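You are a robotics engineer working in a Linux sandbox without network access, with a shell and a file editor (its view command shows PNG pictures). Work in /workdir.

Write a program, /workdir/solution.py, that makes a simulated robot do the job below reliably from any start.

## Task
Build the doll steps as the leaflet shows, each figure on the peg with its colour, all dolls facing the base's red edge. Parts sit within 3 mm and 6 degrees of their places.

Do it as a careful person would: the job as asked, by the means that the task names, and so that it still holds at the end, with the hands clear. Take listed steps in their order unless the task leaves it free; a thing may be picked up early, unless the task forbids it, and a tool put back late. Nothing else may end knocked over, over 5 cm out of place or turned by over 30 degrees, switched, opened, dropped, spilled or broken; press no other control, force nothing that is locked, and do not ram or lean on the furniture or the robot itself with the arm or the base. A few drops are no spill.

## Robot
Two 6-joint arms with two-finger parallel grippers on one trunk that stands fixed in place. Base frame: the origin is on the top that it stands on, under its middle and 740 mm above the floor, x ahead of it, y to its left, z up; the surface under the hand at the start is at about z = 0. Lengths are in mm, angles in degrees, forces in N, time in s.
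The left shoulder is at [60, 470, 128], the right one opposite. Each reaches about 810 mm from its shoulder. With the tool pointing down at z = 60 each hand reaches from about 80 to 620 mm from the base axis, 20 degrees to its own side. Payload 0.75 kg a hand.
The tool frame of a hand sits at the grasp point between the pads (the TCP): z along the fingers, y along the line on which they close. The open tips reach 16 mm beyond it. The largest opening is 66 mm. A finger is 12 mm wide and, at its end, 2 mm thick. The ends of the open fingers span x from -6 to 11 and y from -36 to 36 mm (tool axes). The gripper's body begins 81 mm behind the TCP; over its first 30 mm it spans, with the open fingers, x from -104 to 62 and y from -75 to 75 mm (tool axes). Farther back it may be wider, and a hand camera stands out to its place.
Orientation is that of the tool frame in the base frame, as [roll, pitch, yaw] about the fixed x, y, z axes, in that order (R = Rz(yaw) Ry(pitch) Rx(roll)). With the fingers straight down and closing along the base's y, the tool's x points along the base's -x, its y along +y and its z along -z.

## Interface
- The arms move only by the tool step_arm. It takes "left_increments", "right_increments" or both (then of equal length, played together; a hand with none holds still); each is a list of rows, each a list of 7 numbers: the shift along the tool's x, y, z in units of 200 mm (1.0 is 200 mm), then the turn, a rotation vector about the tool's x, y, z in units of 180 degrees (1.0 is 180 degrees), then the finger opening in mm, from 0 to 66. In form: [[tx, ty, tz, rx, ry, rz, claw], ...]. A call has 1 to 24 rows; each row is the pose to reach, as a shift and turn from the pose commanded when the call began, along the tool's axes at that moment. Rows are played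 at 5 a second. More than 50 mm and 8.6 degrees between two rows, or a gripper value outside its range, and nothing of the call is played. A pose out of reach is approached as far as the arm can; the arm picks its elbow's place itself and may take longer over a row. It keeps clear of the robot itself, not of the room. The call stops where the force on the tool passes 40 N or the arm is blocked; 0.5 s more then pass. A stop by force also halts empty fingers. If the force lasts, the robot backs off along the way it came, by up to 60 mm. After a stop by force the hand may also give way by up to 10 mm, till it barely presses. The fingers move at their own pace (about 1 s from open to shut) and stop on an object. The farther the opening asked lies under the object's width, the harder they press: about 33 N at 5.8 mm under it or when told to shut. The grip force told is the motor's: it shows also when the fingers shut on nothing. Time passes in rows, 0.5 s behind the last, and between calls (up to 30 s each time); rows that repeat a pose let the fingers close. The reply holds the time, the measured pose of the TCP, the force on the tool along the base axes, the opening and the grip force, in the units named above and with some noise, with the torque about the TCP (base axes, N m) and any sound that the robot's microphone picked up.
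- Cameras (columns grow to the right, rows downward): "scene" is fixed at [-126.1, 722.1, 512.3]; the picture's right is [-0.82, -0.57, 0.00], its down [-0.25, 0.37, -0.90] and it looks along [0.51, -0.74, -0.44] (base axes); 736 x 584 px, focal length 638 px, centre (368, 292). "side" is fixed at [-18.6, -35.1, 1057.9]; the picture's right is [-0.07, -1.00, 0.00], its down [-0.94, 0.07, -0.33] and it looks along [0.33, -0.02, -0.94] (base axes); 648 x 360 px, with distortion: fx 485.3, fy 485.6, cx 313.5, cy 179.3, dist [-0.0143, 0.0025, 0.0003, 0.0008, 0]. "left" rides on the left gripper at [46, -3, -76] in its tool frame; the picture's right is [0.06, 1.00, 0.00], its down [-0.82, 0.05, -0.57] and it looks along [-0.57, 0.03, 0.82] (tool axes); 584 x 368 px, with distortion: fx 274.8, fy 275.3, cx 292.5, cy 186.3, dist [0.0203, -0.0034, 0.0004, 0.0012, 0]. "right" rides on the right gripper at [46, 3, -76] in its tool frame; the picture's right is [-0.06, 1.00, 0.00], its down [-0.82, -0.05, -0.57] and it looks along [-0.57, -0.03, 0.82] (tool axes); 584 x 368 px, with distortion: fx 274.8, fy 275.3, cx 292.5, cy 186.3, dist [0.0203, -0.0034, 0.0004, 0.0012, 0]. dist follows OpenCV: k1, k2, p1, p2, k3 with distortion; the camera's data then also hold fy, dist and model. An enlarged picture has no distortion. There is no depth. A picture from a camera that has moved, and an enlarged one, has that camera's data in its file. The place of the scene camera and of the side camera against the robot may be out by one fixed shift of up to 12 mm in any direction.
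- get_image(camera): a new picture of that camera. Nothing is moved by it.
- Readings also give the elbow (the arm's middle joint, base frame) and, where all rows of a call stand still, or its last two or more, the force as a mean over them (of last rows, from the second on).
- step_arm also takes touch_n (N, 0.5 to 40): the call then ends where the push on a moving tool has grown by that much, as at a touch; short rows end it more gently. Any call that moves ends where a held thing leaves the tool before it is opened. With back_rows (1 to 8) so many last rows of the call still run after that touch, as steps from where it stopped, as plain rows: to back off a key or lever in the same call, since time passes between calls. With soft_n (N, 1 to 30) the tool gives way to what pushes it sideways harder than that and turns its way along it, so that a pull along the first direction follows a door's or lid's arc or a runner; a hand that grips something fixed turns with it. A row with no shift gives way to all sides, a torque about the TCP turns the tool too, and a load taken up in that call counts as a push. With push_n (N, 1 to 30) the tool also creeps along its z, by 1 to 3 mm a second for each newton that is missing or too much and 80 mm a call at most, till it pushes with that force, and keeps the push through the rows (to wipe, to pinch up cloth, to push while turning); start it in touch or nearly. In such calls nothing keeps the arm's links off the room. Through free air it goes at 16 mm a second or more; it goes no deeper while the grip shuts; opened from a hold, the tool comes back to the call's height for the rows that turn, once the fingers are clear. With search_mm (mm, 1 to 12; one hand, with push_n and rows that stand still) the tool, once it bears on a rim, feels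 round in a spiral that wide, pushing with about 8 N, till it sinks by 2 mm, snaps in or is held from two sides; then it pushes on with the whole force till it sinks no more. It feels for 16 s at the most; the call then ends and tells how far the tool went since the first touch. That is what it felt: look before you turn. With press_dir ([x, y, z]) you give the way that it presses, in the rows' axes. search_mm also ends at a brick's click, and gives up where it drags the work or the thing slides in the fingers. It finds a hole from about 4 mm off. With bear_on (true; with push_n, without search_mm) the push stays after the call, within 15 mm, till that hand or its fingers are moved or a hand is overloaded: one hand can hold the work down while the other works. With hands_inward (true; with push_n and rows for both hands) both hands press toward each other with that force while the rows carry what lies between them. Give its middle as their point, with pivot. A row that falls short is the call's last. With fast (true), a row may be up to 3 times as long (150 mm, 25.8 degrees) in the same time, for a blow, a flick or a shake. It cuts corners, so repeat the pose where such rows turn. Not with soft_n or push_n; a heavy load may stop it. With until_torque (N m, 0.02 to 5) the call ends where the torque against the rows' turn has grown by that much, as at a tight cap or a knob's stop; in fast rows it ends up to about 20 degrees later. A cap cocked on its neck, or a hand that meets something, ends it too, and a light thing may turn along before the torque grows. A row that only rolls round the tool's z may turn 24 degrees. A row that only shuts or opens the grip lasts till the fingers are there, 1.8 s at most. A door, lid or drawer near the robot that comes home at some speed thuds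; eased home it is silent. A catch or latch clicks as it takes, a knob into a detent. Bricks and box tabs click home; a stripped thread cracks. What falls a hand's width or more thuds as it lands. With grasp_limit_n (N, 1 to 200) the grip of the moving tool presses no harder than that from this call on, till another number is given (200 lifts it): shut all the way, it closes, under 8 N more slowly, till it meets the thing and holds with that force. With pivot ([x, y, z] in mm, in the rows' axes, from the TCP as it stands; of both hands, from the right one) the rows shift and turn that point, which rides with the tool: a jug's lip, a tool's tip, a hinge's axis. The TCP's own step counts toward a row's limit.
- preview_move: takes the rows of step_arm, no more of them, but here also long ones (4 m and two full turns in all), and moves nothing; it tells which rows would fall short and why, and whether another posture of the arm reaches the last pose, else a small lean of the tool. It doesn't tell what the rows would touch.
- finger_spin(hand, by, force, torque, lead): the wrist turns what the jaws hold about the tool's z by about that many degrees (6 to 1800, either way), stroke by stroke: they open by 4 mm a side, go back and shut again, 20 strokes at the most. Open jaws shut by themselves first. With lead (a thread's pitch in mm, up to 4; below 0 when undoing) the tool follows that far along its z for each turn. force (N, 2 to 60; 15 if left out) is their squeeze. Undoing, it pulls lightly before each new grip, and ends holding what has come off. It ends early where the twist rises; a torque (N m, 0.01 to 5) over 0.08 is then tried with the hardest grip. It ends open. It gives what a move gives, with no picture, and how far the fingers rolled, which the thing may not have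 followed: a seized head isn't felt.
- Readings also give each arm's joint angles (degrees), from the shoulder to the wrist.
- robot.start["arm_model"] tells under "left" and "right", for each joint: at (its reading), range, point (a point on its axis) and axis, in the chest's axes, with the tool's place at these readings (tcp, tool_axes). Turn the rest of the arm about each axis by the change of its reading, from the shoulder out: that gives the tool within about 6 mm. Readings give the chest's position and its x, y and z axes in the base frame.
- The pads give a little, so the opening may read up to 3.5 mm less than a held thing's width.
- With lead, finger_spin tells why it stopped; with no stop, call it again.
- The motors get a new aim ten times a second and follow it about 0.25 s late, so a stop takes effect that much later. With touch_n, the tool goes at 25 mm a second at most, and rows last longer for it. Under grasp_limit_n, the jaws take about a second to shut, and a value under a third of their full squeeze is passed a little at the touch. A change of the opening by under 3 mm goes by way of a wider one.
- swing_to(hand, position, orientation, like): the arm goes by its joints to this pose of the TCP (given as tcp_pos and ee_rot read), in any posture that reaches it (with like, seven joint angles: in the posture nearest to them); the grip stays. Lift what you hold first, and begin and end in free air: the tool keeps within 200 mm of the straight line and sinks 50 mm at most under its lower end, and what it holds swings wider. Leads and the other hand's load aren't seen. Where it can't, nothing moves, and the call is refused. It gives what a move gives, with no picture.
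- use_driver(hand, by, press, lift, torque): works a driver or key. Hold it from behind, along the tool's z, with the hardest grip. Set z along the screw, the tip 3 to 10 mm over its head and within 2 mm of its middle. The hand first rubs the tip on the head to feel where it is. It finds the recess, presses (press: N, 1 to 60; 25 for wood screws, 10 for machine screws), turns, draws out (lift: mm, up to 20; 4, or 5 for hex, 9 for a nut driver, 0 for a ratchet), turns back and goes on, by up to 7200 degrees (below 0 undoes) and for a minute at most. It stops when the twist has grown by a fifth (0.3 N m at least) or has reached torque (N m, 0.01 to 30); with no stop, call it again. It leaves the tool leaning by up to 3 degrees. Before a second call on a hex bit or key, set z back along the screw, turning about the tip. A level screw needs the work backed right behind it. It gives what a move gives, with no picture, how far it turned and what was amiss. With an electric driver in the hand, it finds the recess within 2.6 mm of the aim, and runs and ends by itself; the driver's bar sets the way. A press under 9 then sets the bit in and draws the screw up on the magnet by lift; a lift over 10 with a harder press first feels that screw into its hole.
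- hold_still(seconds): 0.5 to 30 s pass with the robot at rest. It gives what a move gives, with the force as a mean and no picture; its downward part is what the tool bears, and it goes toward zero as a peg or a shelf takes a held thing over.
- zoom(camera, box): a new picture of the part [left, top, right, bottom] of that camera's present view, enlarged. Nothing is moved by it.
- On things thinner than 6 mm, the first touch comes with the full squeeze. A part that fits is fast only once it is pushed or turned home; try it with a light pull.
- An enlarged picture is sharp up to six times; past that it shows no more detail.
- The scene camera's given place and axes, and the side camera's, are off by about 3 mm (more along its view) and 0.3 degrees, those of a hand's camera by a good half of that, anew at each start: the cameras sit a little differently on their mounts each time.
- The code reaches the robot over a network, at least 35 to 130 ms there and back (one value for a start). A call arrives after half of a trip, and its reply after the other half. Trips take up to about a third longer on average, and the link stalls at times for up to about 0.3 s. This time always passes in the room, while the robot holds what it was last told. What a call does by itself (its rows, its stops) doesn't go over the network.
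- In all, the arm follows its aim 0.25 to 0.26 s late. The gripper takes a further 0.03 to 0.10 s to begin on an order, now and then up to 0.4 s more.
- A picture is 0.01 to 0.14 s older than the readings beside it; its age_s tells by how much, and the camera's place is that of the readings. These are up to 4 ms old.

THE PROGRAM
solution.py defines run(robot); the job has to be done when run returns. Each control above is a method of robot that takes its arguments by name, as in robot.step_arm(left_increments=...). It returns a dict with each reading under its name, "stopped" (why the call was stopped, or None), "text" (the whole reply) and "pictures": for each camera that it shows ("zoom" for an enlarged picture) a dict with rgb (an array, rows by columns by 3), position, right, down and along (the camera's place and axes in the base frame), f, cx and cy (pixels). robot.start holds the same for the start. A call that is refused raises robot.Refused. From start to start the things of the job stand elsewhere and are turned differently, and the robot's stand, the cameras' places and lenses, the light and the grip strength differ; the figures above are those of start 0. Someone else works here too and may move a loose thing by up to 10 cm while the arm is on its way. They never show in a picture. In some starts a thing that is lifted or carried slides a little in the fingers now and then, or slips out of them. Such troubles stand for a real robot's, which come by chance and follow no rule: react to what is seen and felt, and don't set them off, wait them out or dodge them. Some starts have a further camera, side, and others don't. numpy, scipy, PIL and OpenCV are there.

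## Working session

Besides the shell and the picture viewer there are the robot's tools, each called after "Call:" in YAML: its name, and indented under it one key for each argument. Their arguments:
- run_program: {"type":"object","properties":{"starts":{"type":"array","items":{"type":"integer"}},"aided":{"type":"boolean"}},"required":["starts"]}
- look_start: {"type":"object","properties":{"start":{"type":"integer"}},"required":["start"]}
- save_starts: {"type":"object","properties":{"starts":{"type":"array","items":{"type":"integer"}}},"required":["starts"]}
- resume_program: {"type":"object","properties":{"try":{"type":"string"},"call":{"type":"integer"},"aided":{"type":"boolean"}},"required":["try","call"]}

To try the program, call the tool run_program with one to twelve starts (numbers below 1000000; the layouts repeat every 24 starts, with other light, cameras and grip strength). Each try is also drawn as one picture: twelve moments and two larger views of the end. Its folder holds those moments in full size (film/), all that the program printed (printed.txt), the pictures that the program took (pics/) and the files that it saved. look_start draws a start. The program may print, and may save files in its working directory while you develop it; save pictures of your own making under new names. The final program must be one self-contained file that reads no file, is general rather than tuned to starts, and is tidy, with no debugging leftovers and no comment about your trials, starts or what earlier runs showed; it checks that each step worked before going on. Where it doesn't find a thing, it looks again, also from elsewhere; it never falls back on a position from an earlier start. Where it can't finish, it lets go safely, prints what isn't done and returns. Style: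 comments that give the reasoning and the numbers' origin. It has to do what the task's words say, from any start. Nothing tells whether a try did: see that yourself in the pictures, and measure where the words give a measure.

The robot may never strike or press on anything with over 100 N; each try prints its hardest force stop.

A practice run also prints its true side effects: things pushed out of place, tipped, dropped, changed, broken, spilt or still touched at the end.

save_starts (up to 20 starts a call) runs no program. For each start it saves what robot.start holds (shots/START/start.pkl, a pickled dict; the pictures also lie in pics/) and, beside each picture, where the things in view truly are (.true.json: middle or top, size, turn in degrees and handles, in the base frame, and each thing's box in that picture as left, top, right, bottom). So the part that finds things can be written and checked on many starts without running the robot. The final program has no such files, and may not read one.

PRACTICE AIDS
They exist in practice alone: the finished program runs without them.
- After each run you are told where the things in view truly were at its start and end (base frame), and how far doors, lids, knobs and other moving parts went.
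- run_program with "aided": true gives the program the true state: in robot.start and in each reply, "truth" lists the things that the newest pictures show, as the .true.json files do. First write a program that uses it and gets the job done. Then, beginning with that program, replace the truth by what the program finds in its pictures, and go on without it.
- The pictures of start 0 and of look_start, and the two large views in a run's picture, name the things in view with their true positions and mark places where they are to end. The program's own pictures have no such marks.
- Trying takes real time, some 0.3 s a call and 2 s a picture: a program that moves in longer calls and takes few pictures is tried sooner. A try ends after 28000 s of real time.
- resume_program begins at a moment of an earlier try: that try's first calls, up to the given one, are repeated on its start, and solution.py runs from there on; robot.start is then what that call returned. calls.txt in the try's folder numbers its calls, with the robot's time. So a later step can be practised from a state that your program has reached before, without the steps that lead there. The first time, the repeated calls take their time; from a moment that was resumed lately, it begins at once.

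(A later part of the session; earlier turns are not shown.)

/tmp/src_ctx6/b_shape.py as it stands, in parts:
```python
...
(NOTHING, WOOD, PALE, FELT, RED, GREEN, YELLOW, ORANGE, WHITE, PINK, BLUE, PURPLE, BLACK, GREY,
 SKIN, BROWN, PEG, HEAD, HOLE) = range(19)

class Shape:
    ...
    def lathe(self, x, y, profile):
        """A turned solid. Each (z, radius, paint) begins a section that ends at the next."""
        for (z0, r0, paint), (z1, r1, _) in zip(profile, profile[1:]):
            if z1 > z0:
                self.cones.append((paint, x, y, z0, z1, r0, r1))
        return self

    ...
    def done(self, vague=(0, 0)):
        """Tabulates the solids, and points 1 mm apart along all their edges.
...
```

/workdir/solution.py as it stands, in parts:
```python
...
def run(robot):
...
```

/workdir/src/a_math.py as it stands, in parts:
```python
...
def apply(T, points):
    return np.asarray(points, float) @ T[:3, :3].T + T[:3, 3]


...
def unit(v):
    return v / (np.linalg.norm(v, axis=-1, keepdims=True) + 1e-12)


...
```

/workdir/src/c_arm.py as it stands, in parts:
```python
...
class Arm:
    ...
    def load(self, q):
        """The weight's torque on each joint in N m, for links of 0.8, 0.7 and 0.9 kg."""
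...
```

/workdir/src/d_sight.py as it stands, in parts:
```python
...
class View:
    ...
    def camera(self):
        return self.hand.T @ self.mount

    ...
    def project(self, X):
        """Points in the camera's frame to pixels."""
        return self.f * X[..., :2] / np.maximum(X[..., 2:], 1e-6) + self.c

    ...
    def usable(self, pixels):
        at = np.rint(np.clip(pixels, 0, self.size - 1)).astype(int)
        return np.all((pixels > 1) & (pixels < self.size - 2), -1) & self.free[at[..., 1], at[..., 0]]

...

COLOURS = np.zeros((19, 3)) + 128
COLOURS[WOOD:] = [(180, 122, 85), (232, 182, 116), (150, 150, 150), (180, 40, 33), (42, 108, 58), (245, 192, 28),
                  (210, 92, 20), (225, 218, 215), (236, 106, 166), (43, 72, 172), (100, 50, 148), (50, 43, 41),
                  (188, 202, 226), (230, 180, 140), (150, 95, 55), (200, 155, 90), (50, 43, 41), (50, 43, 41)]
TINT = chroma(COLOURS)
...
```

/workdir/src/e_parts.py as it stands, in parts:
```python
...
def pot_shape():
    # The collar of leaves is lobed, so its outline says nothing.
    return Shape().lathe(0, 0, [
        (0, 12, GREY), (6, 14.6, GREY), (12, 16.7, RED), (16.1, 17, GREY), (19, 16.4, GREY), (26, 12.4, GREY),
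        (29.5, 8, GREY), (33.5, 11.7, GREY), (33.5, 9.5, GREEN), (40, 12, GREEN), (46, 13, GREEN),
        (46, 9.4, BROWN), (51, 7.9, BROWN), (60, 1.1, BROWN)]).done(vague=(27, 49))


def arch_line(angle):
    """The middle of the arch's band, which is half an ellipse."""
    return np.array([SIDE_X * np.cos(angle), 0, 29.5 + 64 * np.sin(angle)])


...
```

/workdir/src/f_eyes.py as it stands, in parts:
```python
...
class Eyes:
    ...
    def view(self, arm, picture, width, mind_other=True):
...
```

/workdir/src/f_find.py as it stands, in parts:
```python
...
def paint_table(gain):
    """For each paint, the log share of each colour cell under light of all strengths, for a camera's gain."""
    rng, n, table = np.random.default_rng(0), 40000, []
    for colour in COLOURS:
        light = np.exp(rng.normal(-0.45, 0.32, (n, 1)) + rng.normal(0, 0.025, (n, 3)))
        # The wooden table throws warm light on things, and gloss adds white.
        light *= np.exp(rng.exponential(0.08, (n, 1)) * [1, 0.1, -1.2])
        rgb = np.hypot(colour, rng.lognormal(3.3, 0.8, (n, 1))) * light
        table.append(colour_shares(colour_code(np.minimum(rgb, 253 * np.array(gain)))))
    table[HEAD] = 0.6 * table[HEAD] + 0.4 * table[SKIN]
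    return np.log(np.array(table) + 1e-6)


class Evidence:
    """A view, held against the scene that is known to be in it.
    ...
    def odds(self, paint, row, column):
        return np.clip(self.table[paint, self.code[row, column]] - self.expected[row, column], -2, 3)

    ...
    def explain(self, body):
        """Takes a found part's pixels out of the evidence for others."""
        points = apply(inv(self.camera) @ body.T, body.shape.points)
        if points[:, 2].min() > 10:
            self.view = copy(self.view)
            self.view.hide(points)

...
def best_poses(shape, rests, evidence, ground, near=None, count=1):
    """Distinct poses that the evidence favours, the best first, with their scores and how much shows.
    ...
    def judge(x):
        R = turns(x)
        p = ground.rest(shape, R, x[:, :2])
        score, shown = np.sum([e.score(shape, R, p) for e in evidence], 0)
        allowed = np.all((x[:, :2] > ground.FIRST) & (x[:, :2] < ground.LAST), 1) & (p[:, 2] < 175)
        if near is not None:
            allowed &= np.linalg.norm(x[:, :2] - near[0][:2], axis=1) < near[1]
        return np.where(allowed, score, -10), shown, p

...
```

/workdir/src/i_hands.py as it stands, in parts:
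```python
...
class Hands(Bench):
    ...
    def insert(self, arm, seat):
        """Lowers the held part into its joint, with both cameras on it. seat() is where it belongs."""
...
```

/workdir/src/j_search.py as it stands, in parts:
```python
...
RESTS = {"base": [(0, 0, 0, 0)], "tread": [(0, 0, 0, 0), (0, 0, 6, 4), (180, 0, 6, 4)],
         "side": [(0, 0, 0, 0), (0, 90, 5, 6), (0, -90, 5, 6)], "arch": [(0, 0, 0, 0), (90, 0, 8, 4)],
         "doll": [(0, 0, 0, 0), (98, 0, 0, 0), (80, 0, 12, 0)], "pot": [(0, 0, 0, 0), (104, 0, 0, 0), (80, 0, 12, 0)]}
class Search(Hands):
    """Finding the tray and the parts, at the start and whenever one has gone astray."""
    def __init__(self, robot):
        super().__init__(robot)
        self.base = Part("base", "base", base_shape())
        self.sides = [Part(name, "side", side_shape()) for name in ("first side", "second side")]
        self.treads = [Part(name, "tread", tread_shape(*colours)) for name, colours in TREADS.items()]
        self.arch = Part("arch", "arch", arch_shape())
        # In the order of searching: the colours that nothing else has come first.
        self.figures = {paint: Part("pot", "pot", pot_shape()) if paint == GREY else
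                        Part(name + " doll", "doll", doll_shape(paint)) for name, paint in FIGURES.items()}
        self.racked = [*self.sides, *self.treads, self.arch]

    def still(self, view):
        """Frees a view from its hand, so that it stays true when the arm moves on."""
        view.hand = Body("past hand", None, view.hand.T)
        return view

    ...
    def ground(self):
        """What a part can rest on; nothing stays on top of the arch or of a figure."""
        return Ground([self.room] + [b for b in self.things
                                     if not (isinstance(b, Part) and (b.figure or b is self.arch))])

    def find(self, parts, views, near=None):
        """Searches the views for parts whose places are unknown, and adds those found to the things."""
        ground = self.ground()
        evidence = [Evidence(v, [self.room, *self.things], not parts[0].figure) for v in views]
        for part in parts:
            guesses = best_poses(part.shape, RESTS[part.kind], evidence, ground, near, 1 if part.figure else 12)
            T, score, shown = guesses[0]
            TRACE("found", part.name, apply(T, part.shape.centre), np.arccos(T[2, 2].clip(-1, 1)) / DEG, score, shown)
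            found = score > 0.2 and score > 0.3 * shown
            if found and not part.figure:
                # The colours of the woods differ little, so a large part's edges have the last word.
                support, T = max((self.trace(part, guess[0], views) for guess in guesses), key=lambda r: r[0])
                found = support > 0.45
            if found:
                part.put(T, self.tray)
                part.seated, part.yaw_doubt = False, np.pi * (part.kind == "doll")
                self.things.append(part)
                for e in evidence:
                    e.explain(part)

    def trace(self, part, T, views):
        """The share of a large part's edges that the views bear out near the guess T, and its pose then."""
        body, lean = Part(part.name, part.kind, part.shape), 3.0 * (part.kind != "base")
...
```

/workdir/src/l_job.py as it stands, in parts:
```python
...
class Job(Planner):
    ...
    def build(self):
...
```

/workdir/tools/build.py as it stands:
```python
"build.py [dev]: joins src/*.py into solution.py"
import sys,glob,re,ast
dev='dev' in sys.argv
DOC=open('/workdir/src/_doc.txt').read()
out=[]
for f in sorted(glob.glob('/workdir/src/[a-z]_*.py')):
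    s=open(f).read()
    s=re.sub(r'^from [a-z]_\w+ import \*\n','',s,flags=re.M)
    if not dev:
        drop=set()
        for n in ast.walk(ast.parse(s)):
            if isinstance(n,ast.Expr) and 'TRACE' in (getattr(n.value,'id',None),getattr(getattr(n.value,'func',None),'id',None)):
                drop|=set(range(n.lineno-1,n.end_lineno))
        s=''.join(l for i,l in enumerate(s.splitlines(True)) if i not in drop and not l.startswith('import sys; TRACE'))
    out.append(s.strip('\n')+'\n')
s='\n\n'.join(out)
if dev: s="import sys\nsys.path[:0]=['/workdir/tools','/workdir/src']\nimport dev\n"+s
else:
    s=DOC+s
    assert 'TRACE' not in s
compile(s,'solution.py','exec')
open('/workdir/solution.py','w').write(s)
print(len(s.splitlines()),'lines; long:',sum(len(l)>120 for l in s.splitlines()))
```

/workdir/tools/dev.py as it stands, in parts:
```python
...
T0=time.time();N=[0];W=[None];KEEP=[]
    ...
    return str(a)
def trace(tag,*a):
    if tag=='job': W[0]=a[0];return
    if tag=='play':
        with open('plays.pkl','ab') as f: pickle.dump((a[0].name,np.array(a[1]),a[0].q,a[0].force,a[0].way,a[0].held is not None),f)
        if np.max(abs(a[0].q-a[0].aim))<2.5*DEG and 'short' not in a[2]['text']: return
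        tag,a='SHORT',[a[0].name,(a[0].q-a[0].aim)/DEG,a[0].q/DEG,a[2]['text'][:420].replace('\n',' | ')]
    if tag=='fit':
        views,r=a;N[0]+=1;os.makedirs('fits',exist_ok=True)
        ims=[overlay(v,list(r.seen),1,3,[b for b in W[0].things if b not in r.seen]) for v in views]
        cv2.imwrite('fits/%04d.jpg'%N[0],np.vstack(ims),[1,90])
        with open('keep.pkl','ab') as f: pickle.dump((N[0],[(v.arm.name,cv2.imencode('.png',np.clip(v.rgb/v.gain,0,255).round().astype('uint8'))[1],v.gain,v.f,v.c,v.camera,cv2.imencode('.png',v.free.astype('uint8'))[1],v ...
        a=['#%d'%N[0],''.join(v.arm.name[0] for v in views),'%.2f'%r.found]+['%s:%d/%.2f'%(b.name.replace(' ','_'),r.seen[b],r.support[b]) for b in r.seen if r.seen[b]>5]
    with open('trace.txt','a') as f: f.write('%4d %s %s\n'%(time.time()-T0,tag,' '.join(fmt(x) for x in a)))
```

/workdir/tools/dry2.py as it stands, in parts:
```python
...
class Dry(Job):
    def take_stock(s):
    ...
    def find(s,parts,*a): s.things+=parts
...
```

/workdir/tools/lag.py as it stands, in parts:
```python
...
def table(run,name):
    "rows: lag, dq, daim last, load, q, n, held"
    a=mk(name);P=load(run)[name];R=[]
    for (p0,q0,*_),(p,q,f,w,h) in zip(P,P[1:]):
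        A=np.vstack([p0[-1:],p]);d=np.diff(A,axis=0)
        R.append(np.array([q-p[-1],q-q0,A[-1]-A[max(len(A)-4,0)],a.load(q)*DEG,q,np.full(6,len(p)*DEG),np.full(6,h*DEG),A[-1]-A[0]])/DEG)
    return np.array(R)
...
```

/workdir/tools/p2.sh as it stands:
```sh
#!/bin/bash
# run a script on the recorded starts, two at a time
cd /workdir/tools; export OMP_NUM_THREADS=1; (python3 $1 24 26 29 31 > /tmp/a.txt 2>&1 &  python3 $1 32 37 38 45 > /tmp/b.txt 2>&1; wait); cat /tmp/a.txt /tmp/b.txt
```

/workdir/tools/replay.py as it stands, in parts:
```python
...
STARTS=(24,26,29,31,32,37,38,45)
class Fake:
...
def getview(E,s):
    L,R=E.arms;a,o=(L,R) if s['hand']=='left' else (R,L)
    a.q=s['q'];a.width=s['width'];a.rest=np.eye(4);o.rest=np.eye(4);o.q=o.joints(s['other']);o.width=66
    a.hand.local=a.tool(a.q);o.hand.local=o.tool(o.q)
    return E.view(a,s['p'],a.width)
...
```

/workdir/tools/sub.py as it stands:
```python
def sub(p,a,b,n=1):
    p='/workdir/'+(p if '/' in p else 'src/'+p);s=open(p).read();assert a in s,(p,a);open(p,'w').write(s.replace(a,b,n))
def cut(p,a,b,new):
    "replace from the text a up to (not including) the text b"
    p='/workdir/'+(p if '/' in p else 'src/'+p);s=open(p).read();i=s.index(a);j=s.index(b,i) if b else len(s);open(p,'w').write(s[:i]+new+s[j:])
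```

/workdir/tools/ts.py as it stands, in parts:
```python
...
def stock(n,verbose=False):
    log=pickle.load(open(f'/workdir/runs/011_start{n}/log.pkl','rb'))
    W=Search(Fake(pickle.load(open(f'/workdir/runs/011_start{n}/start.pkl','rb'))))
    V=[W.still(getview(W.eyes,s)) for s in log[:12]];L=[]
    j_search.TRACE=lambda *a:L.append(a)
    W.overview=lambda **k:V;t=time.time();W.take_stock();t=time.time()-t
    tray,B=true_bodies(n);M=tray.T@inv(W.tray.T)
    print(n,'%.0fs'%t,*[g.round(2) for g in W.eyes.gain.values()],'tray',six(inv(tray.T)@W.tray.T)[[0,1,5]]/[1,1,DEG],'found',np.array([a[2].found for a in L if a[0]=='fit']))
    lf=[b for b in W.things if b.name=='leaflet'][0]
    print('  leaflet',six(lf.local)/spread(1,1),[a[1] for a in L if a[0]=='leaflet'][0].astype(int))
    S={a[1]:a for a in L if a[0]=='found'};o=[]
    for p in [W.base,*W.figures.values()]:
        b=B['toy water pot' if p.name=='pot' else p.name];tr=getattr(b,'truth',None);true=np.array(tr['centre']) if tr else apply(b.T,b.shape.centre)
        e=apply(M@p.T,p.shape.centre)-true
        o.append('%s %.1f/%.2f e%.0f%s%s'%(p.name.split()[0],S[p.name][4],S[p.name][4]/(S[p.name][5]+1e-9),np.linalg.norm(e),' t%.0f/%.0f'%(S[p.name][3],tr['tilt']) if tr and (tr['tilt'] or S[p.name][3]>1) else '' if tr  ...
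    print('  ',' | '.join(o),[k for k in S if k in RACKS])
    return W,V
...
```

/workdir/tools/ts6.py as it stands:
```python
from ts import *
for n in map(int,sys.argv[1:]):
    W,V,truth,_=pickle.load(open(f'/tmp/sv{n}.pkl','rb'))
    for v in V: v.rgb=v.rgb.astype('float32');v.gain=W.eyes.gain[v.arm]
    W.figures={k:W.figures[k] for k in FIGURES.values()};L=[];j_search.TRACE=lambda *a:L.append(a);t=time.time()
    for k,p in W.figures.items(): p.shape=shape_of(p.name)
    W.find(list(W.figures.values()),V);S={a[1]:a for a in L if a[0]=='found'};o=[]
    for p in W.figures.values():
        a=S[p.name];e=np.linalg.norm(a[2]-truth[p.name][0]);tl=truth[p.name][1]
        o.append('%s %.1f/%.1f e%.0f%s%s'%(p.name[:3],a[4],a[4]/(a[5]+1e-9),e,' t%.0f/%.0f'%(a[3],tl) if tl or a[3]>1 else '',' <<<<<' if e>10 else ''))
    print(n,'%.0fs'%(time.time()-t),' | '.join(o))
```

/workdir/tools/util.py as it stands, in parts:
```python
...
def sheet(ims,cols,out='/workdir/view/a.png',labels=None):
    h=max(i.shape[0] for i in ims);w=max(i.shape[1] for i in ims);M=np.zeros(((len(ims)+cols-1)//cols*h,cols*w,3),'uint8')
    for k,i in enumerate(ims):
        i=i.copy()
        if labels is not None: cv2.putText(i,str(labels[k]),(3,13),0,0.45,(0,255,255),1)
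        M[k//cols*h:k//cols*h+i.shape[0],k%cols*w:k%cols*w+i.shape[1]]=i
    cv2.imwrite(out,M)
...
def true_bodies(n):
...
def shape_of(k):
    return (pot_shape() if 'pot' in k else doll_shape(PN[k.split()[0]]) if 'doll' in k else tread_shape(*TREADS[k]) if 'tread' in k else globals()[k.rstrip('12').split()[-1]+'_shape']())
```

View /workdir/view/a.png

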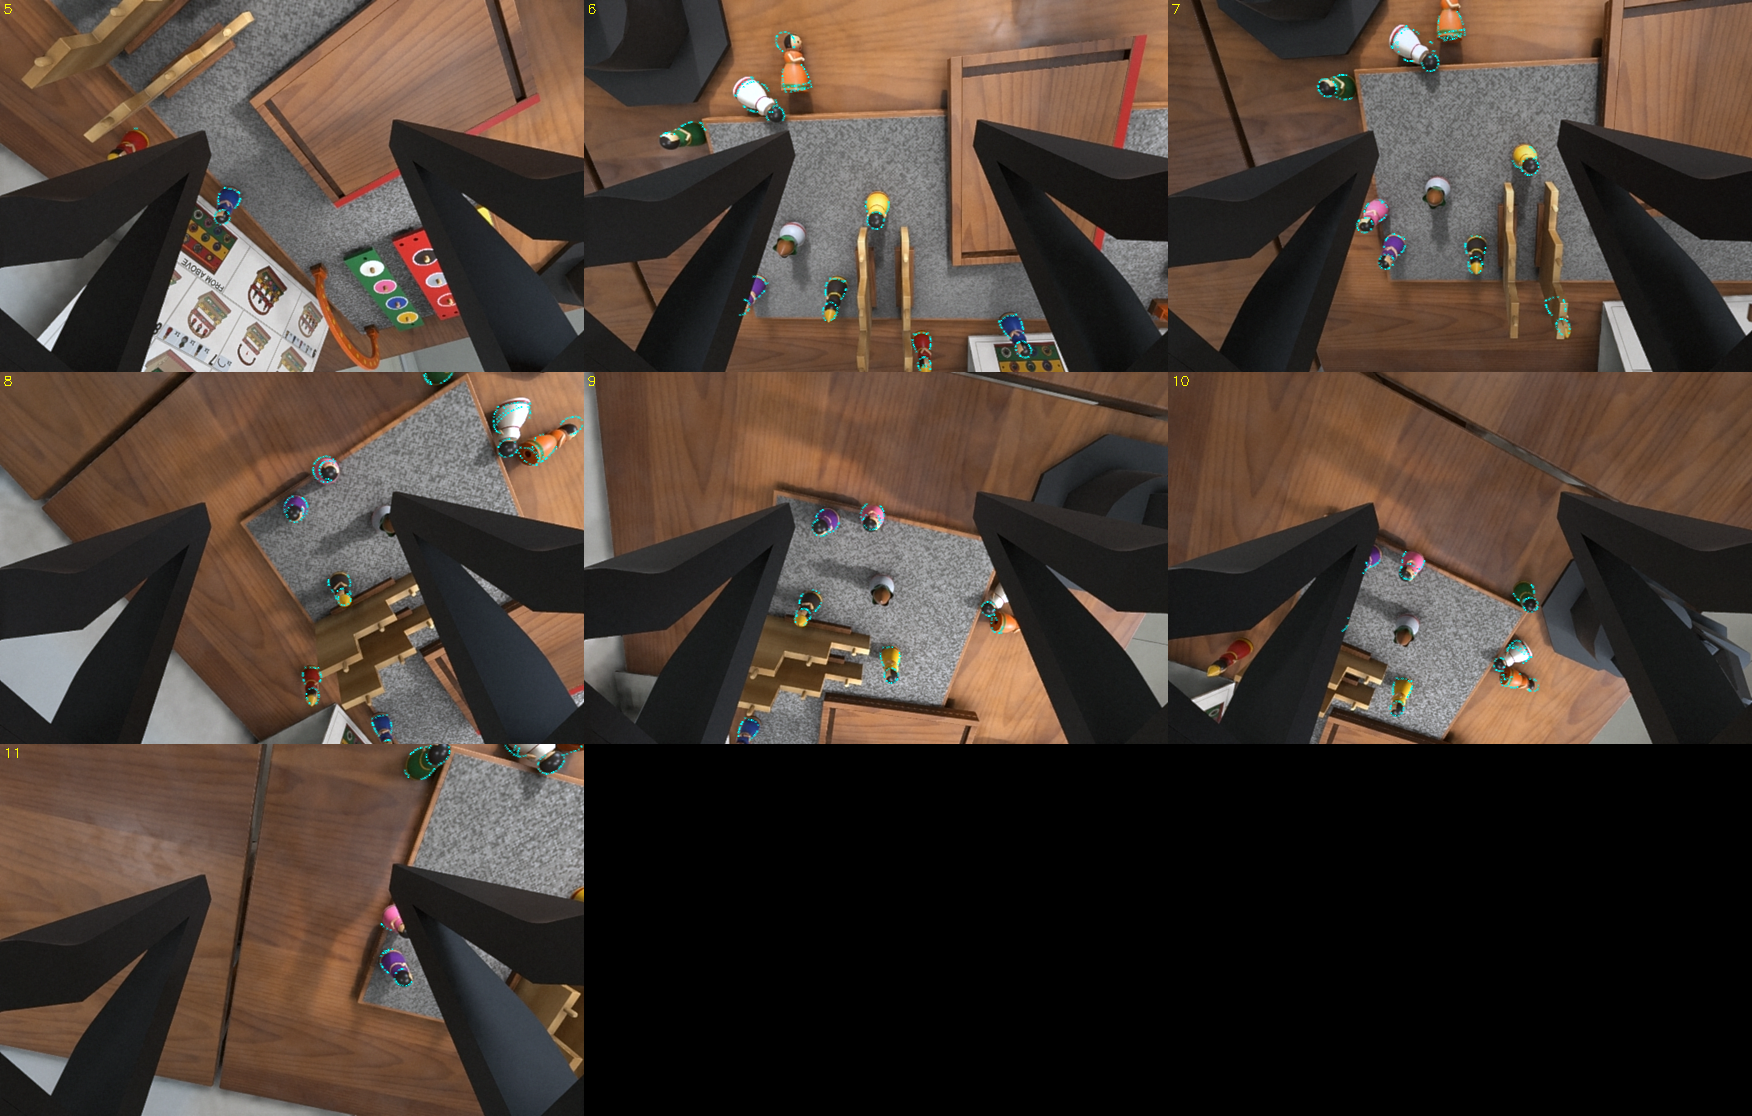

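```bash
cd /workdir/tools; cat > sv.py <<'E'
"caches the survey of the recorded starts, up to the search for the figures"
from ts import *
for n in map(int,sys.argv[1:]):
    log=pickle.load(open(f'/workdir/runs/011_start{n}/log.pkl','rb'))
    W=Search(Fake(pickle.load(open(f'/workdir/runs/011_start{n}/start.pkl','rb'))))
    V=[W.still(getview(W.eyes,s)) for s in log[:12]]
    W.overview=lambda **k:V;W.find=lambda parts,*a:None if parts[0].figure else Search.find(W,parts,*a)
    W.take_stock();del W.overview,W.find
    tray,B=true_bodies(n);M=W.tray.T@inv(tray.T);truth={}
    for k,b in B.items():
        t=getattr(b,'truth',None)
        if t: truth['pot' if 'pot' in k else k]=(apply(M,t['centre']),t['tilt'])
    for v in V: v.rgb=v.rgb.astype('float16')
    pickle.dump((W,V,truth,None),open(f'/tmp/sv{n}.pkl','wb'))
E
./p2.sh sv.py; cat > /tmp/q5.py <<'E'
import sys;sys.path.insert(0,'/workdir/tools')
from ts import *
ims=[]
for n in STARTS:
    W,V,truth,_=pickle.load(open(f'/tmp/sv{n}.pkl','rb'))
    for v in V: v.rgb=v.rgb.astype('float32')
    if truth['pot'][1]: continue
    sh=pot_shape();ev=[Evidence(v,[W.room,*W.things]) for v in V]
    T,s,shown=best_poses(sh,RESTS['pot'][:1],ev,W.ground(),(truth['pot'][0],15))[0]
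    pts,paint,nrm=sh.skin;rows=[]
    for e in ev:
        X=apply(inv(e.camera)@T,pts);px=e.view.project(X);c,r=np.rint(np.clip(px,0,e.view.size-1)).astype(int).T
        w=e.view.usable(px)*(np.linalg.norm(X,axis=1)<e.depth[r,c]+10)*np.maximum(-1.7*np.sum(nrm@(e.camera[:3,:3].T@T[:3,:3]).T*unit(X),1)-.3,0)
        rows.append(np.c_[pts[:,2],paint,w,e.odds(paint,r,c),e.view.rgb[r,c]][w>0])
        if w.mean()>.2 and len([1 for i in ims if i[0]==n])<4:
            u=np.rint(px.mean(0)).astype(int);ims.append((n,cv2.resize(cv2.getRectSubPix(bgr(e.view),(60,60),tuple(map(float,u))),None,fx=4,fy=4,interpolation=cv2.INTER_CUBIC)))
    A=np.vstack(rows);print(n,'%.2f %.2f'%(s,s/shown))
    for lo,hi in((0,12),(12,16),(16,26),(26,33.6),(33.6,46.1),(46.1,61)):
        k=(A[:,0]>=lo)&(A[:,0]<hi)
        if k.any(): print('   z',lo,hi,'w %.2f'%(A[k,2].sum()/A[:,2].sum()),'odds %.2f'%np.average(A[k,3],weights=A[k,2]),np.median(A[k,4:],0).round())
sheet([i[1] for i in ims],7,labels=[i[0] for i in ims])
E
python3 /tmp/q5.py
```

```text
26 2.02 1.00
   z 0 12 w 0.01 odds -1.80 [74. 53. 40.]
   z 12 16 w 0.03 odds -1.84 [79. 57. 47.]
   z 16 26 w 0.27 odds 1.32 [101.  88.  85.]
   z 26 33.6 w 0.26 odds 1.17 [95. 79. 68.]
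   z 33.6 46.1 w 0.23 odds -0.76 [63. 55. 38.]
   z 46.1 61 w 0.20 odds 2.27 [88. 59. 34.]
29 0.83 0.57
   z 0 12 w 0.00 odds 0.31 [75. 76. 77.]
   z 12 16 w 0.01 odds -1.38 [79. 68. 69.]
   z 16 26 w 0.26 odds 0.25 [96. 95. 97.]
   z 26 33.6 w 0.28 odds -0.21 [91. 72. 51.]
   z 33.6 46.1 w 0.23 odds -0.95 [51. 58. 42.]
   z 46.1 61 w 0.21 odds 2.63 [87. 59. 35.]
31 1.15 1.13
   z 12 16 w 0.01 odds -1.87 [76. 49. 39.]
   z 16 26 w 0.27 odds 1.58 [97. 91. 89.]
   z 26 33.6 w 0.30 odds 1.57 [100.  93.  92.]
   z 33.6 46.1 w 0.22 odds -1.12 [61. 56. 44.]
   z 46.1 61 w 0.20 odds 2.07 [81. 54. 33.]
32 1.29 0.82
   z 0 12 w 0.00 odds 0.18 [87. 89. 91.]
   z 12 16 w 0.02 odds -1.60 [98. 79. 80.]
   z 16 26 w 0.27 odds 0.60 [118. 116. 121.]
   z 26 33.6 w 0.28 odds 0.54 [120. 100.  90.]
   z 33.6 46.1 w 0.23 odds -0.81 [71. 79. 60.]
   z 46.1 61 w 0.19 odds 2.44 [105.  73.  44.]
37 0.87 0.87
   z 0 12 w 0.02 odds -2.00 [85. 44. 30.]
   z 12 16 w 0.03 odds -1.18 [81. 53. 38.]
   z 16 26 w 0.33 odds 0.48 [103.  87.  76.]
   z 26 33.6 w 0.29 odds 0.97 [96. 86. 72.]
   z 33.6 46.1 w 0.18 odds -0.90 [61. 56. 38.]
   z 46.1 61 w 0.15 odds 1.66 [87. 56. 29.]
38 1.67 0.95
   z 0 12 w 0.03 odds -2.00 [56. 39. 29.]
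   z 12 16 w 0.04 odds -1.74 [57. 37. 30.]
   z 16 26 w 0.27 odds 1.62 [107.  96.  96.]
   z 26 33.6 w 0.27 odds 1.42 [98. 89. 91.]
   z 33.6 46.1 w 0.21 odds -0.82 [53. 51. 34.]
   z 46.1 61 w 0.18 odds 2.18 [94. 60. 36.]
45 1.04 0.67
   z 0 12 w 0.00 odds -0.82 [95. 86. 87.]
   z 12 16 w 0.02 odds -1.77 [100.  82.  85.]
   z 16 26 w 0.27 odds 1.08 [135. 131. 138.]
   z 26 33.6 w 0.28 odds 0.01 [112.  85.  56.]
   z 33.6 46.1 w 0.23 odds -1.17 [74. 68. 49.]
   z 46.1 61 w 0.21 odds 2.74 [109.  72.  44.]
```

View /workdir/view/a.png

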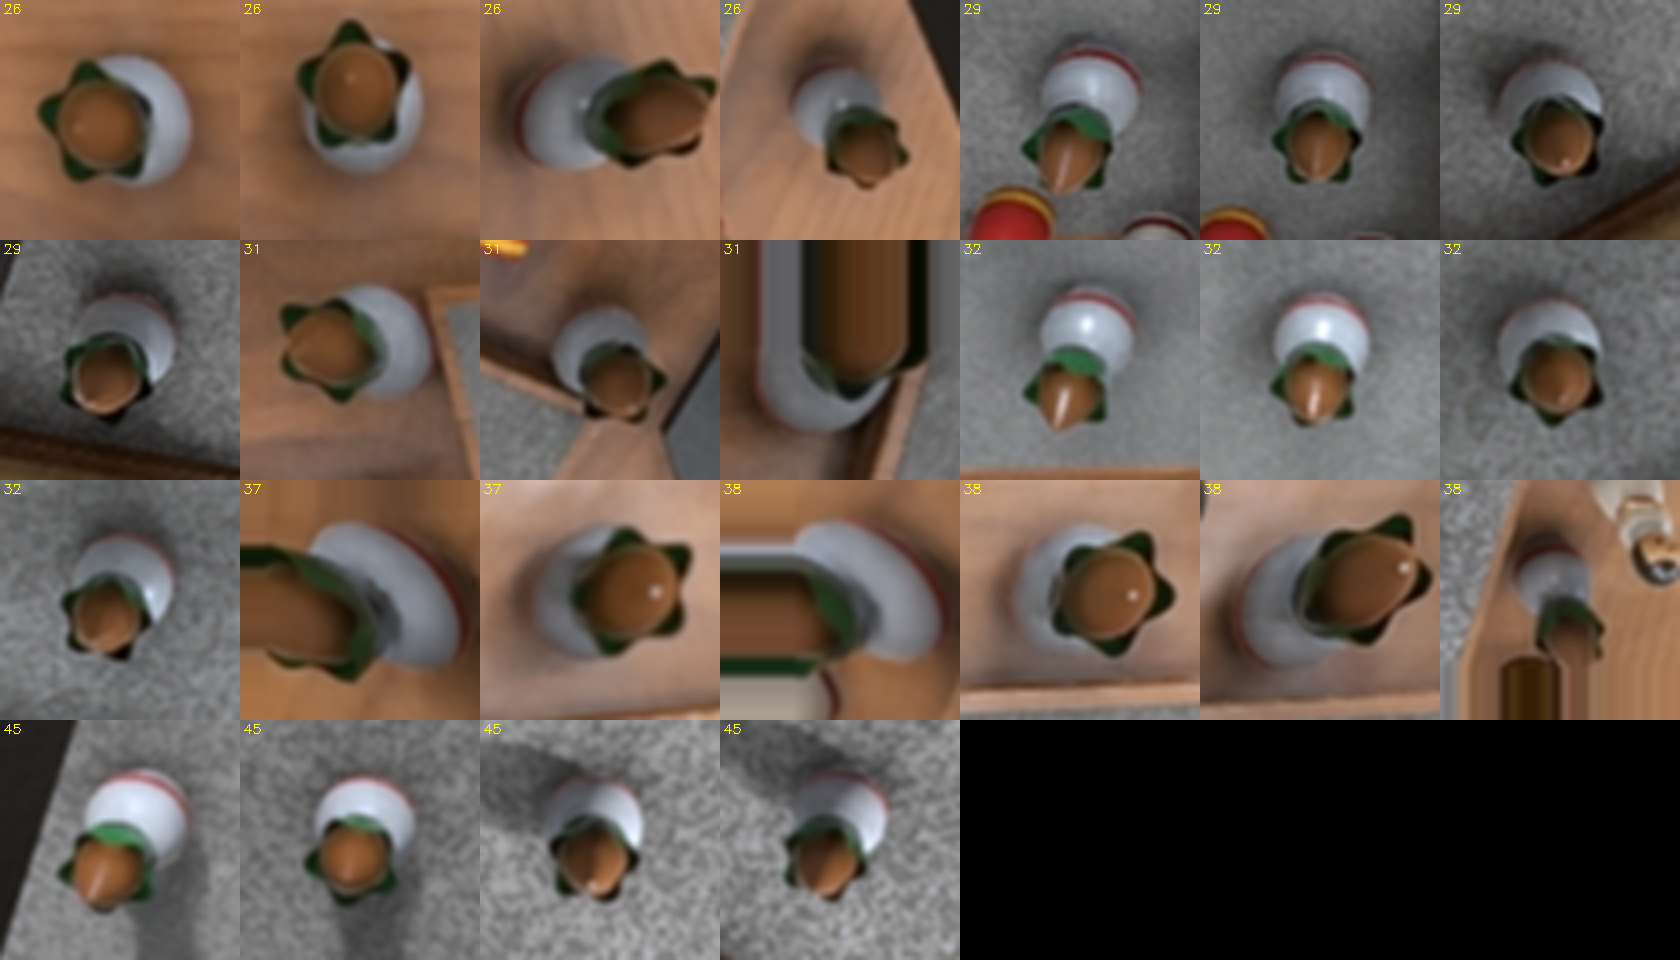

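```bash
cd /workdir; cat > /tmp/e.py <<'E'
import sys; sys.path.insert(0,'tools')
from sub import *
sub('b_shape.py','PEG, HEAD, HOLE) = range(19)','PEG, HEAD, HOLE, LEAF) = range(20)')
sub('d_sight.py','np.zeros((19, 3))','np.zeros((20, 3))')
sub('d_sight.py','(200, 155, 90), (50, 43, 41), (50, 43, 41)]','(200, 155, 90), *[(50, 43, 41)] * 3]')
sub('f_find.py','''    return np.log(np.array(table) + 1e-6)''','''    table[LEAF] = 0.3 * (table[GREEN] + table[GREY] + table[BROWN]) + 0.1 * table[BLACK]
    return np.log(np.array(table) + 1e-6)''')
cut('e_parts.py','    # The collar of leaves','\n\ndef arch_line','''    # The collar of leaves is lobed, so its outline says nothing, and the belly and the coconut show through.
    return Shape().lathe(0, 0, [
        (0, 12, GREY), (6, 14.6, GREY), (12, 16.7, RED), (16.1, 17, GREY), (19, 16.4, GREY), (26, 12.4, LEAF),
        (29.5, 8, LEAF), (33.5, 11.7, LEAF), (33.5, 9.5, LEAF), (40, 12, LEAF), (46, 13, LEAF),
        (46, 9.4, BROWN), (51, 7.9, BROWN), (60, 1.1, BROWN)]).done(vague=(27, 49))
''')
cut('j_search.py','        for part in parts:\n            guesses','            TRACE("found"','''
        def search(part):
            return best_poses(part.shape, RESTS[part.kind], evidence, ground, near, 1 if part.figure else 12)

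        # The surest is settled first, and one that had claimed the same spot is sought again.
        claims = {part: search(part) for part in parts}
        while claims:
            part = max(claims, key=lambda p: claims[p][0][1])
            guesses = claims.pop(part)
            T, score, shown = guesses[0]
''')
sub('j_search.py','''                    e.explain(part)
''','''                    e.explain(part)
                claims.update({p: search(p) for p, rival in claims.items()
                               if np.linalg.norm(apply(rival[0][0], p.shape.centre) - part.middle) < 35})
''')
sub('j_search.py','''        # In the order of searching: the colours that nothing else has come first.\n''','')
E
python3 /tmp/e.py; cd tools; sed -i 's/W.figures={k:W.figures\[k\] for k in FIGURES.values()};//' ts6.py; ./p2.sh ts6.py
```

```text
24 10s blu 2.6/1.9 e4 | pur 1.1/1.6 e2 | pin 2.1/2.0 e2 | ora 2.7/1.9 e1 | yel 2.8/1.7 e3 | pot 1.9/1.2 e22 t0/104 <<<<< | gre 2.1/1.7 e7 t85/98 | whi 2.1/1.8 e3 | red 2.1/2.0 e3 | bla 1.3/1.3 e2
26 10s blu 1.9/2.0 e2 | pur 1.8/1.4 e3 | pin 1.6/1.7 e4 t98/98 | ora 1.7/1.5 e2 | yel 1.4/1.6 e5 | pot 3.9/1.9 e1 | gre 2.3/1.6 e3 | whi 1.9/1.5 e1 | red 1.8/1.5 e2 | bla 2.9/1.9 e4
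29 10s blu 1.9/2.1 e1 | pur 2.3/2.1 e4 | pin 1.1/1.2 e4 | ora 1.9/1.5 e3 | yel 1.5/1.3 e4 | pot 2.0/1.4 e4 | gre 1.9/1.4 e3 | whi 1.7/1.4 e1 | red 3.2/2.1 e3 | bla 2.2/1.9 e3
31 11s blu 1.2/1.3 e2 | pur 3.0/1.8 e1 | pin 2.2/2.1 e2 | ora 1.7/1.5 e4 | yel 2.8/1.9 e3 | pot 2.0/1.9 e1 | gre 1.0/1.3 e3 | whi 0.9/1.4 e3 | red 1.7/2.1 e2 t98/98 | bla 2.5/1.9 e3
32 10s blu 2.5/1.9 e12 t69/98 <<<<< | pur 1.8/1.3 e29 t100/98 <<<<< | pin 2.7/2.1 e2 | ora 2.7/2.1 e2 | yel 1.2/1.6 e2 | pot 2.5/1.6 e2 | gre 1.6/1.5 e5 t89/98 | whi 1.9/1.6 e5 | red 3.3/2.0 e1 | bla 1.4/1.1 e3
37 11s blu 1.6/1.6 e8 t81/98 | pur 0.5/0.7 e3 | pin 2.6/1.9 e2 | ora 2.2/2.0 e2 | yel 1.3/1.0 e1 | pot 1.2/1.1 e4 | gre 1.9/1.6 e3 | whi 2.5/1.9 e2 | red 1.6/1.3 e4 | bla 1.6/1.3 e3
38 10s blu 1.8/2.0 e2 | pur 1.9/1.9 e4 | pin 2.8/2.4 e2 | ora 2.4/2.0 e2 | yel 2.9/2.0 e5 t55/66 | pot 3.0/1.6 e0 | gre 1.8/1.4 e2 | whi 1.6/1.5 e1 | red 2.0/1.8 e1 | bla 2.9/1.9 e2
45 10s blu 2.9/1.9 e1 | pur 2.4/1.7 e3 | pin 1.5/1.4 e3 | ora 1.2/0.8 e23 t98/98 <<<<< | yel 2.2/1.5 e2 | pot 2.2/1.4 e2 | gre 1.8/1.9 e0 | whi 3.4/2.2 e4 t70/75 | red 1.8/1.6 e3 | bla 2.7/1.9 e2
```

```bash
cd /workdir/tools; cat > /tmp/q6.py <<'E'
import sys;sys.path.insert(0,'/workdir/tools')
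from ts import *
for n,name in((24,'pot'),(32,'purple doll'),(32,'blue doll'),(45,'orange doll'),(37,'purple doll')):
    W,V,truth,_=pickle.load(open(f'/tmp/sv{n}.pkl','rb'))
    for v in V: v.rgb=v.rgb.astype('float32')
    sh=shape_of(name);ev=[Evidence(v,[W.room,*W.things]) for v in V];G=W.ground();kind=name.split()[-1]
    for lab,r,near in(('all',RESTS[kind],None),('up',RESTS[kind][:1],(truth[name][0],40)),('lying',RESTS[kind][1:2],(truth[name][0],8))):
        t=time.time();g=best_poses(sh,r,ev,G,near,3)
        print(n,name,lab,'%.1fs'%(time.time()-t),' | '.join('%.2f/%.2f e%.0f t%.0f az%.0f'%(s,s/sn,np.linalg.norm(apply(T,sh.centre)-truth[name][0]),np.arccos(T[2,2].clip(-1,1))/DEG,np.arctan2(T[1,2],T[0,2])/DEG) for T,s,sn in g))
E
python3 /tmp/q6.py
```

```text
24 pot all 1.4s 1.89/1.25 e22 t0 az0 | 1.85/1.09 e22 t0 az0 | 1.82/1.18 e28 t50 az22
24 pot up 1.2s 1.87/1.23 e22 t0 az0 | 1.76/1.05 e22 t0 az0 | 1.63/1.12 e20 t0 az0
24 pot lying 1.6s 1.59/2.18 e4 t104 az179 | 0.86/0.74 e8 t104 az61 | 0.79/0.71 e9 t104 az-69
32 purple doll all 1.1s 1.76/1.33 e29 t100 az-156 | 1.66/1.89 e3 t98 az18 | 1.61/1.29 e29 t0 az0
32 purple doll up 0.7s 1.60/1.30 e27 t0 az0 | 1.50/1.24 e25 t0 az0 | 1.46/1.18 e31 t0 az0
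32 purple doll lying 1.3s 1.66/1.89 e4 t98 az15 | 0.90/0.76 e5 t98 az-37 | 0.54/0.42 e7 t98 az-66
32 blue doll all 1.1s 2.49/1.87 e12 t69 az-80 | 2.18/1.73 e2 t98 az-68 | 1.90/1.49 e24 t75 az116
32 blue doll up 0.9s 1.46/1.45 e25 t0 az0 | 1.37/1.41 e25 t0 az0 | 1.27/1.34 e22 t0 az0
32 blue doll lying 0.8s 2.03/1.66 e4 t98 az-93 | 2.01/1.59 e5 t98 az-62 | 1.14/0.96 e8 t98 az41
45 orange doll all 1.1s 1.25/0.80 e23 t98 az-12 | 1.16/1.14 e3 t98 az180 | 1.10/0.73 e20 t98 az32
45 orange doll up 0.7s 0.96/0.78 e26 t0 az0 | 0.92/0.74 e23 t0 az0 | 0.91/0.76 e20 t0 az0
45 orange doll lying 1.3s 1.08/1.04 e5 t98 az-171 | 0.64/0.57 e8 t98 az-131 | 0.34/0.29 e7 t98 az-56
37 purple doll all 0.9s 0.47/0.67 e3 t0 az0 | 0.46/0.65 e5 t0 az0 | 0.40/0.58 e1 t0 az0
37 purple doll up 0.7s 0.58/0.85 e3 t0 az0 | 0.44/0.62 e4 t0 az0 | 0.42/0.60 e3 t0 az0
37 purple doll lying 1.2s -0.04/-0.05 e20 t98 az100 | -0.06/-0.07 e20 t98 az-91 | -0.09/-0.09 e20 t98 az-62
```

```bash
cd /workdir; cat > /tmp/e.py <<'E'
import sys; sys.path.insert(0,'tools')
from sub import *
sub('f_find.py','''        return np.where(allowed, score, -10), shown, p''','''        # A pose that fits well should beat one that fits loosely in more views.
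        return np.where(allowed, score / np.sqrt(shown + 0.2), -10), shown, p''')
sub('j_search.py','found = score > 0.2 and score > 0.3 * shown','found = score > 0.3')
E
python3 /tmp/e.py; cd tools; ./p2.sh ts6.py; cat ff.py ff2.py
```

```text
24 12s blu 2.1/1.5 e5 | pur 1.2/1.6 e2 | pin 1.9/1.8 e3 | ora 2.2/1.5 e2 | yel 2.1/1.3 e3 | pot 1.7/2.3 e4 t102/104 | gre 1.6/1.3 e4 t98/98 | whi 1.8/1.6 e3 | red 1.8/1.7 e3 | bla 1.2/1.5 e2
26 12s blu 1.9/2.0 e3 | pur 1.5/1.2 e1 | pin 1.6/1.5 e6 t86/98 | ora 1.5/1.4 e1 | yel 1.4/1.5 e6 | pot 2.6/1.3 e1 | gre 1.7/1.2 e1 | whi 1.6/1.2 e1 | red 1.5/1.2 e2 | bla 2.2/1.4 e4
29 12s blu 1.8/2.0 e1 | pur 2.0/1.9 e4 | pin 1.0/1.1 e3 | ora 1.6/1.2 e2 | yel 1.3/1.2 e3 | pot 1.5/1.0 e2 | gre 1.6/1.2 e4 | whi 1.4/1.2 e3 | red 2.5/1.6 e2 | bla 1.8/1.6 e3
31 12s blu 1.1/1.2 e3 | pur 2.2/1.4 e2 | pin 1.9/1.8 e1 | ora 1.5/1.3 e4 | yel 2.1/1.5 e2 | pot 1.8/1.9 e1 | gre 1.0/1.3 e4 | whi 0.9/1.4 e3 | red 1.7/2.0 e1 t98/98 | bla 2.0/1.6 e3
32 12s blu 2.0/1.5 e13 t67/98 <<<<< | pur 1.6/1.8 e4 t98/98 | pin 2.1/1.7 e2 | ora 2.3/1.9 e2 | yel 1.3/1.7 e1 | pot 1.9/1.2 e2 | gre 1.3/1.3 e5 t89/98 | whi 1.6/1.4 e1 | red 2.4/1.4 e1 | bla 1.3/1.0 e3
37 12s blu 1.6/1.7 e4 t88/98 | pur 0.6/0.9 e1 | pin 2.2/1.7 e2 | ora 2.0/1.8 e2 | yel 1.1/0.8 e1 | pot 1.1/1.1 e5 | gre 1.6/1.4 e2 | whi 2.0/1.4 e3 | red 1.4/1.2 e4 | bla 1.2/1.0 e4
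38 12s blu 1.8/1.9 e1 | pur 1.7/1.8 e4 | pin 2.3/2.0 e2 | ora 2.0/1.7 e0 | yel 2.1/1.5 e3 t69/66 | pot 2.1/1.2 e2 | gre 1.5/1.2 e3 | whi 1.4/1.3 e5 | red 1.8/1.7 e2 | bla 2.2/1.6 e2
45 12s blu 2.2/1.6 e2 | pur 1.9/1.4 e2 | pin 1.3/1.3 e3 | ora 1.2/1.1 e4 t92/98 | yel 1.7/1.2 e3 | pot 1.7/1.1 e4 | gre 1.7/1.7 e3 | whi 2.6/1.7 e4 t70/75 | red 1.5/1.4 e4 | bla 2.3/1.6 e2
"finder on recorded views: ff.py run name n,n [n,n ...]"
from fb import *
from replay import Fake
import j_search
from j_search import *
def go(run,name,ns,near=True,verbose=False):
    K=list(kept(run,set(ns)));V=[v for k in K for v in k[1]];T=K[-1][2]
    W=Search(Fake(pickle.load(open('/workdir/shots/0/start.pkl','rb'))));W.tray.local=T['tray']
    P={p.name:p for p in [W.base,*W.racked,*W.figures.values()]};W.things=[W.tray]
    for k,t in T.items():
        if k in P and k!=name: P[k].put(t,W.tray);W.things.append(P[k])
        elif k=='leaflet': W.things.append(Body(k,leaflet_shape(),t))
    L=[];j_search.TRACE=lambda *a:L.append(a);p=P[name];t=time.time();W.find([p],V)
    f=[a for a in L if a[0]=='found'][0]
    print(run,ns,'%.1fs'%(time.time()-t),f[2],'%.0f %.2f/%.2f'%f[3:],'->',p.middle if p in W.things else 'LOST',p.T[2,:3],' '.join('%d/%.2f'%a[3:5] for a in L if a[0]=='guess'))
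    return W,V,p
if __name__=='__main__':
    ims=[]
    for a in sys.argv[3:]:
        W,V,p=go(sys.argv[1].replace('_','_start'),sys.argv[2],[int(x) for x in a.split(',')]);ims+=[overlay(v,[p],1,3,[b for b in W.things if b is not p]) for v in V]
    sheet(ims,2)
from ff import *
import f_find
CASES=[('5','pink',265),('5','pink',282),('14','purple',497),('18','pink',301),('18','orange',439),('18','green',509),('18','white',567)]
if not os.path.exists('/tmp/ff2.pkl'):
    D=[]
    for r,c,n in CASES:
        K=list(kept('015_start'+r,{n-1,n,n+1}));D.append((r,c,n,K[1][1]+K[2][1],K[2][2],K[0][2][c+' doll']))
    pickle.dump(D,open('/tmp/ff2.pkl','wb'))
ims=[]
for r,c,n,V,T,true in pickle.load(open('/tmp/ff2.pkl','rb')):
    W=Search(Fake(pickle.load(open('/workdir/shots/0/start.pkl','rb'))));W.tray.local=T['tray'];name=c+' doll'
    P={p.name:p for p in [W.base,*W.racked,*W.figures.values()]};W.things=[W.tray]
    for k,t in T.items():
        if k in P and k!=name: P[k].put(t,W.tray);W.things.append(P[k])
        elif k=='leaflet': W.things.append(Body(k,leaflet_shape(),t))
    p=P[name];G=W.ground();p.put(true,W.tray);fit(V,{p:p.level_doubt(3,0)},[p],W.things+[p]);true=p.T;o=[]
    for fills in(False,True):
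        E=[Evidence(v,[W.room,*W.things],fills) for v in V]
        s=np.sum([e.score(p.shape,true[None,:3,:3],true[None,:3,3]) for e in E],0)[:,0]
        b=best_poses(p.shape,RESTS['doll'],E,G,(true[:3,3],140))[0]
        o+=[s,'best %.2f/%.2f off %.0f'%(b[1],b[2],np.linalg.norm((b[0]-true)[:3,3]))]
    print(r,c,true[:3,3],'rest z %.1f'%G.rest(p.shape,true[None,:3,:3],true[None,:2,3])[0,2],*o)
    u=V[0].project(apply(inv(V[0].camera),p.middle)).astype(int);I=cv2.copyMakeBorder(bgr(V[0]),50,50,50,50,0);ims.append(cv2.resize(I[max(u[1],0):u[1]+100,max(u[0],0):u[0]+100],None,fx=3,fy=3))
sheet(ims,4)
```

```bash
cd /workdir; cat > /tmp/e.py <<'E'
import sys; sys.path.insert(0,'tools')
from sub import *
sub('tools/dev.py','''def trace(tag,*a):
''','''class Stop(BaseException): pass
BAD=[0];LIMIT=[5400,14]
def wrap_run(run):
    def go(robot):
        try: run(robot)
        except Stop: print('STOPPED by the development cap')
        print('cpu %.0f s, real %.0f s'%(time.process_time(),time.time()-T0))
    return go
def trace(tag,*a):
    BAD[0]+=tag=='TROUBLE'
    if time.time()-T0>LIMIT[0] or BAD[0]>LIMIT[1]: raise Stop
''')
sub('tools/build.py','''import dev\\n"+s''','''import dev\\n"+s+"\\nrun=dev.wrap_run(run)\\n"''')
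E
python3 /tmp/e.py; cd tools; python3 ff2.py; python3 ff.py 015_0 "first side" 69,70 | tail -3; cd ..; python3 tools/build.py dev; free -m; df -h /workdir | tail -1; du -sh runs
```

```text
5 pink [305.27 -66.2   73.01] rest z 73.2 [0.45 0.57] best 0.71/0.57 off 3 [0.42 0.57] best 0.68/0.57 off 2
5 pink [305.57 -64.89  73.05] rest z 73.2 [0.58 0.65] best 0.83/0.65 off 1 [0.58 0.65] best 0.84/0.68 off 1
14 purple [254.67  30.17 108.81] rest z 108.8 [0.44 0.61] best 0.77/0.63 off 1 [0.41 0.61] best 0.73/0.65 off 4
18 pink [331.22 -80.28  73.13] rest z 73.3 [0.35 0.55] best 0.56/0.53 off 1 [0.34 0.55] best 0.66/0.56 off 2
18 orange [389.41 -53.07 109.42] rest z 109.7 [0.41 0.61] best 0.74/0.63 off 1 [0.4  0.61] best 0.73/0.61 off 3
18 green [332.18 -21.42 109.23] rest z 109.5 [0.47 0.61] best 0.75/0.64 off 1 [0.46 0.61] best 0.79/0.65 off 3
18 white [ 380.05 -109.65   73.47] rest z 73.6 [0.34 0.54] best 0.66/0.53 off 2 [0.31 0.54] best 0.64/0.53 off 2
015_start0 [69, 70] 1.6s [340.59 -11.7   46.08] 90 1.00/0.59 -> [339.46 -10.78  43.27] [ 1.  0. -0.] 139/0.99 140/0.20 154/0.23 151/0.38 181/0.13 113/0.21 140/0.14 130/0.45 174/0.12 126/0.47 142/0.13
2328 lines; long: 7
               total        used        free      shared  buff/cache   available
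Mem:            3984         412        3064          13         745        3571
Swap:              0           0           0
/dev/vda        252G  5.2G   76G   7% /
2.8G	runs
```

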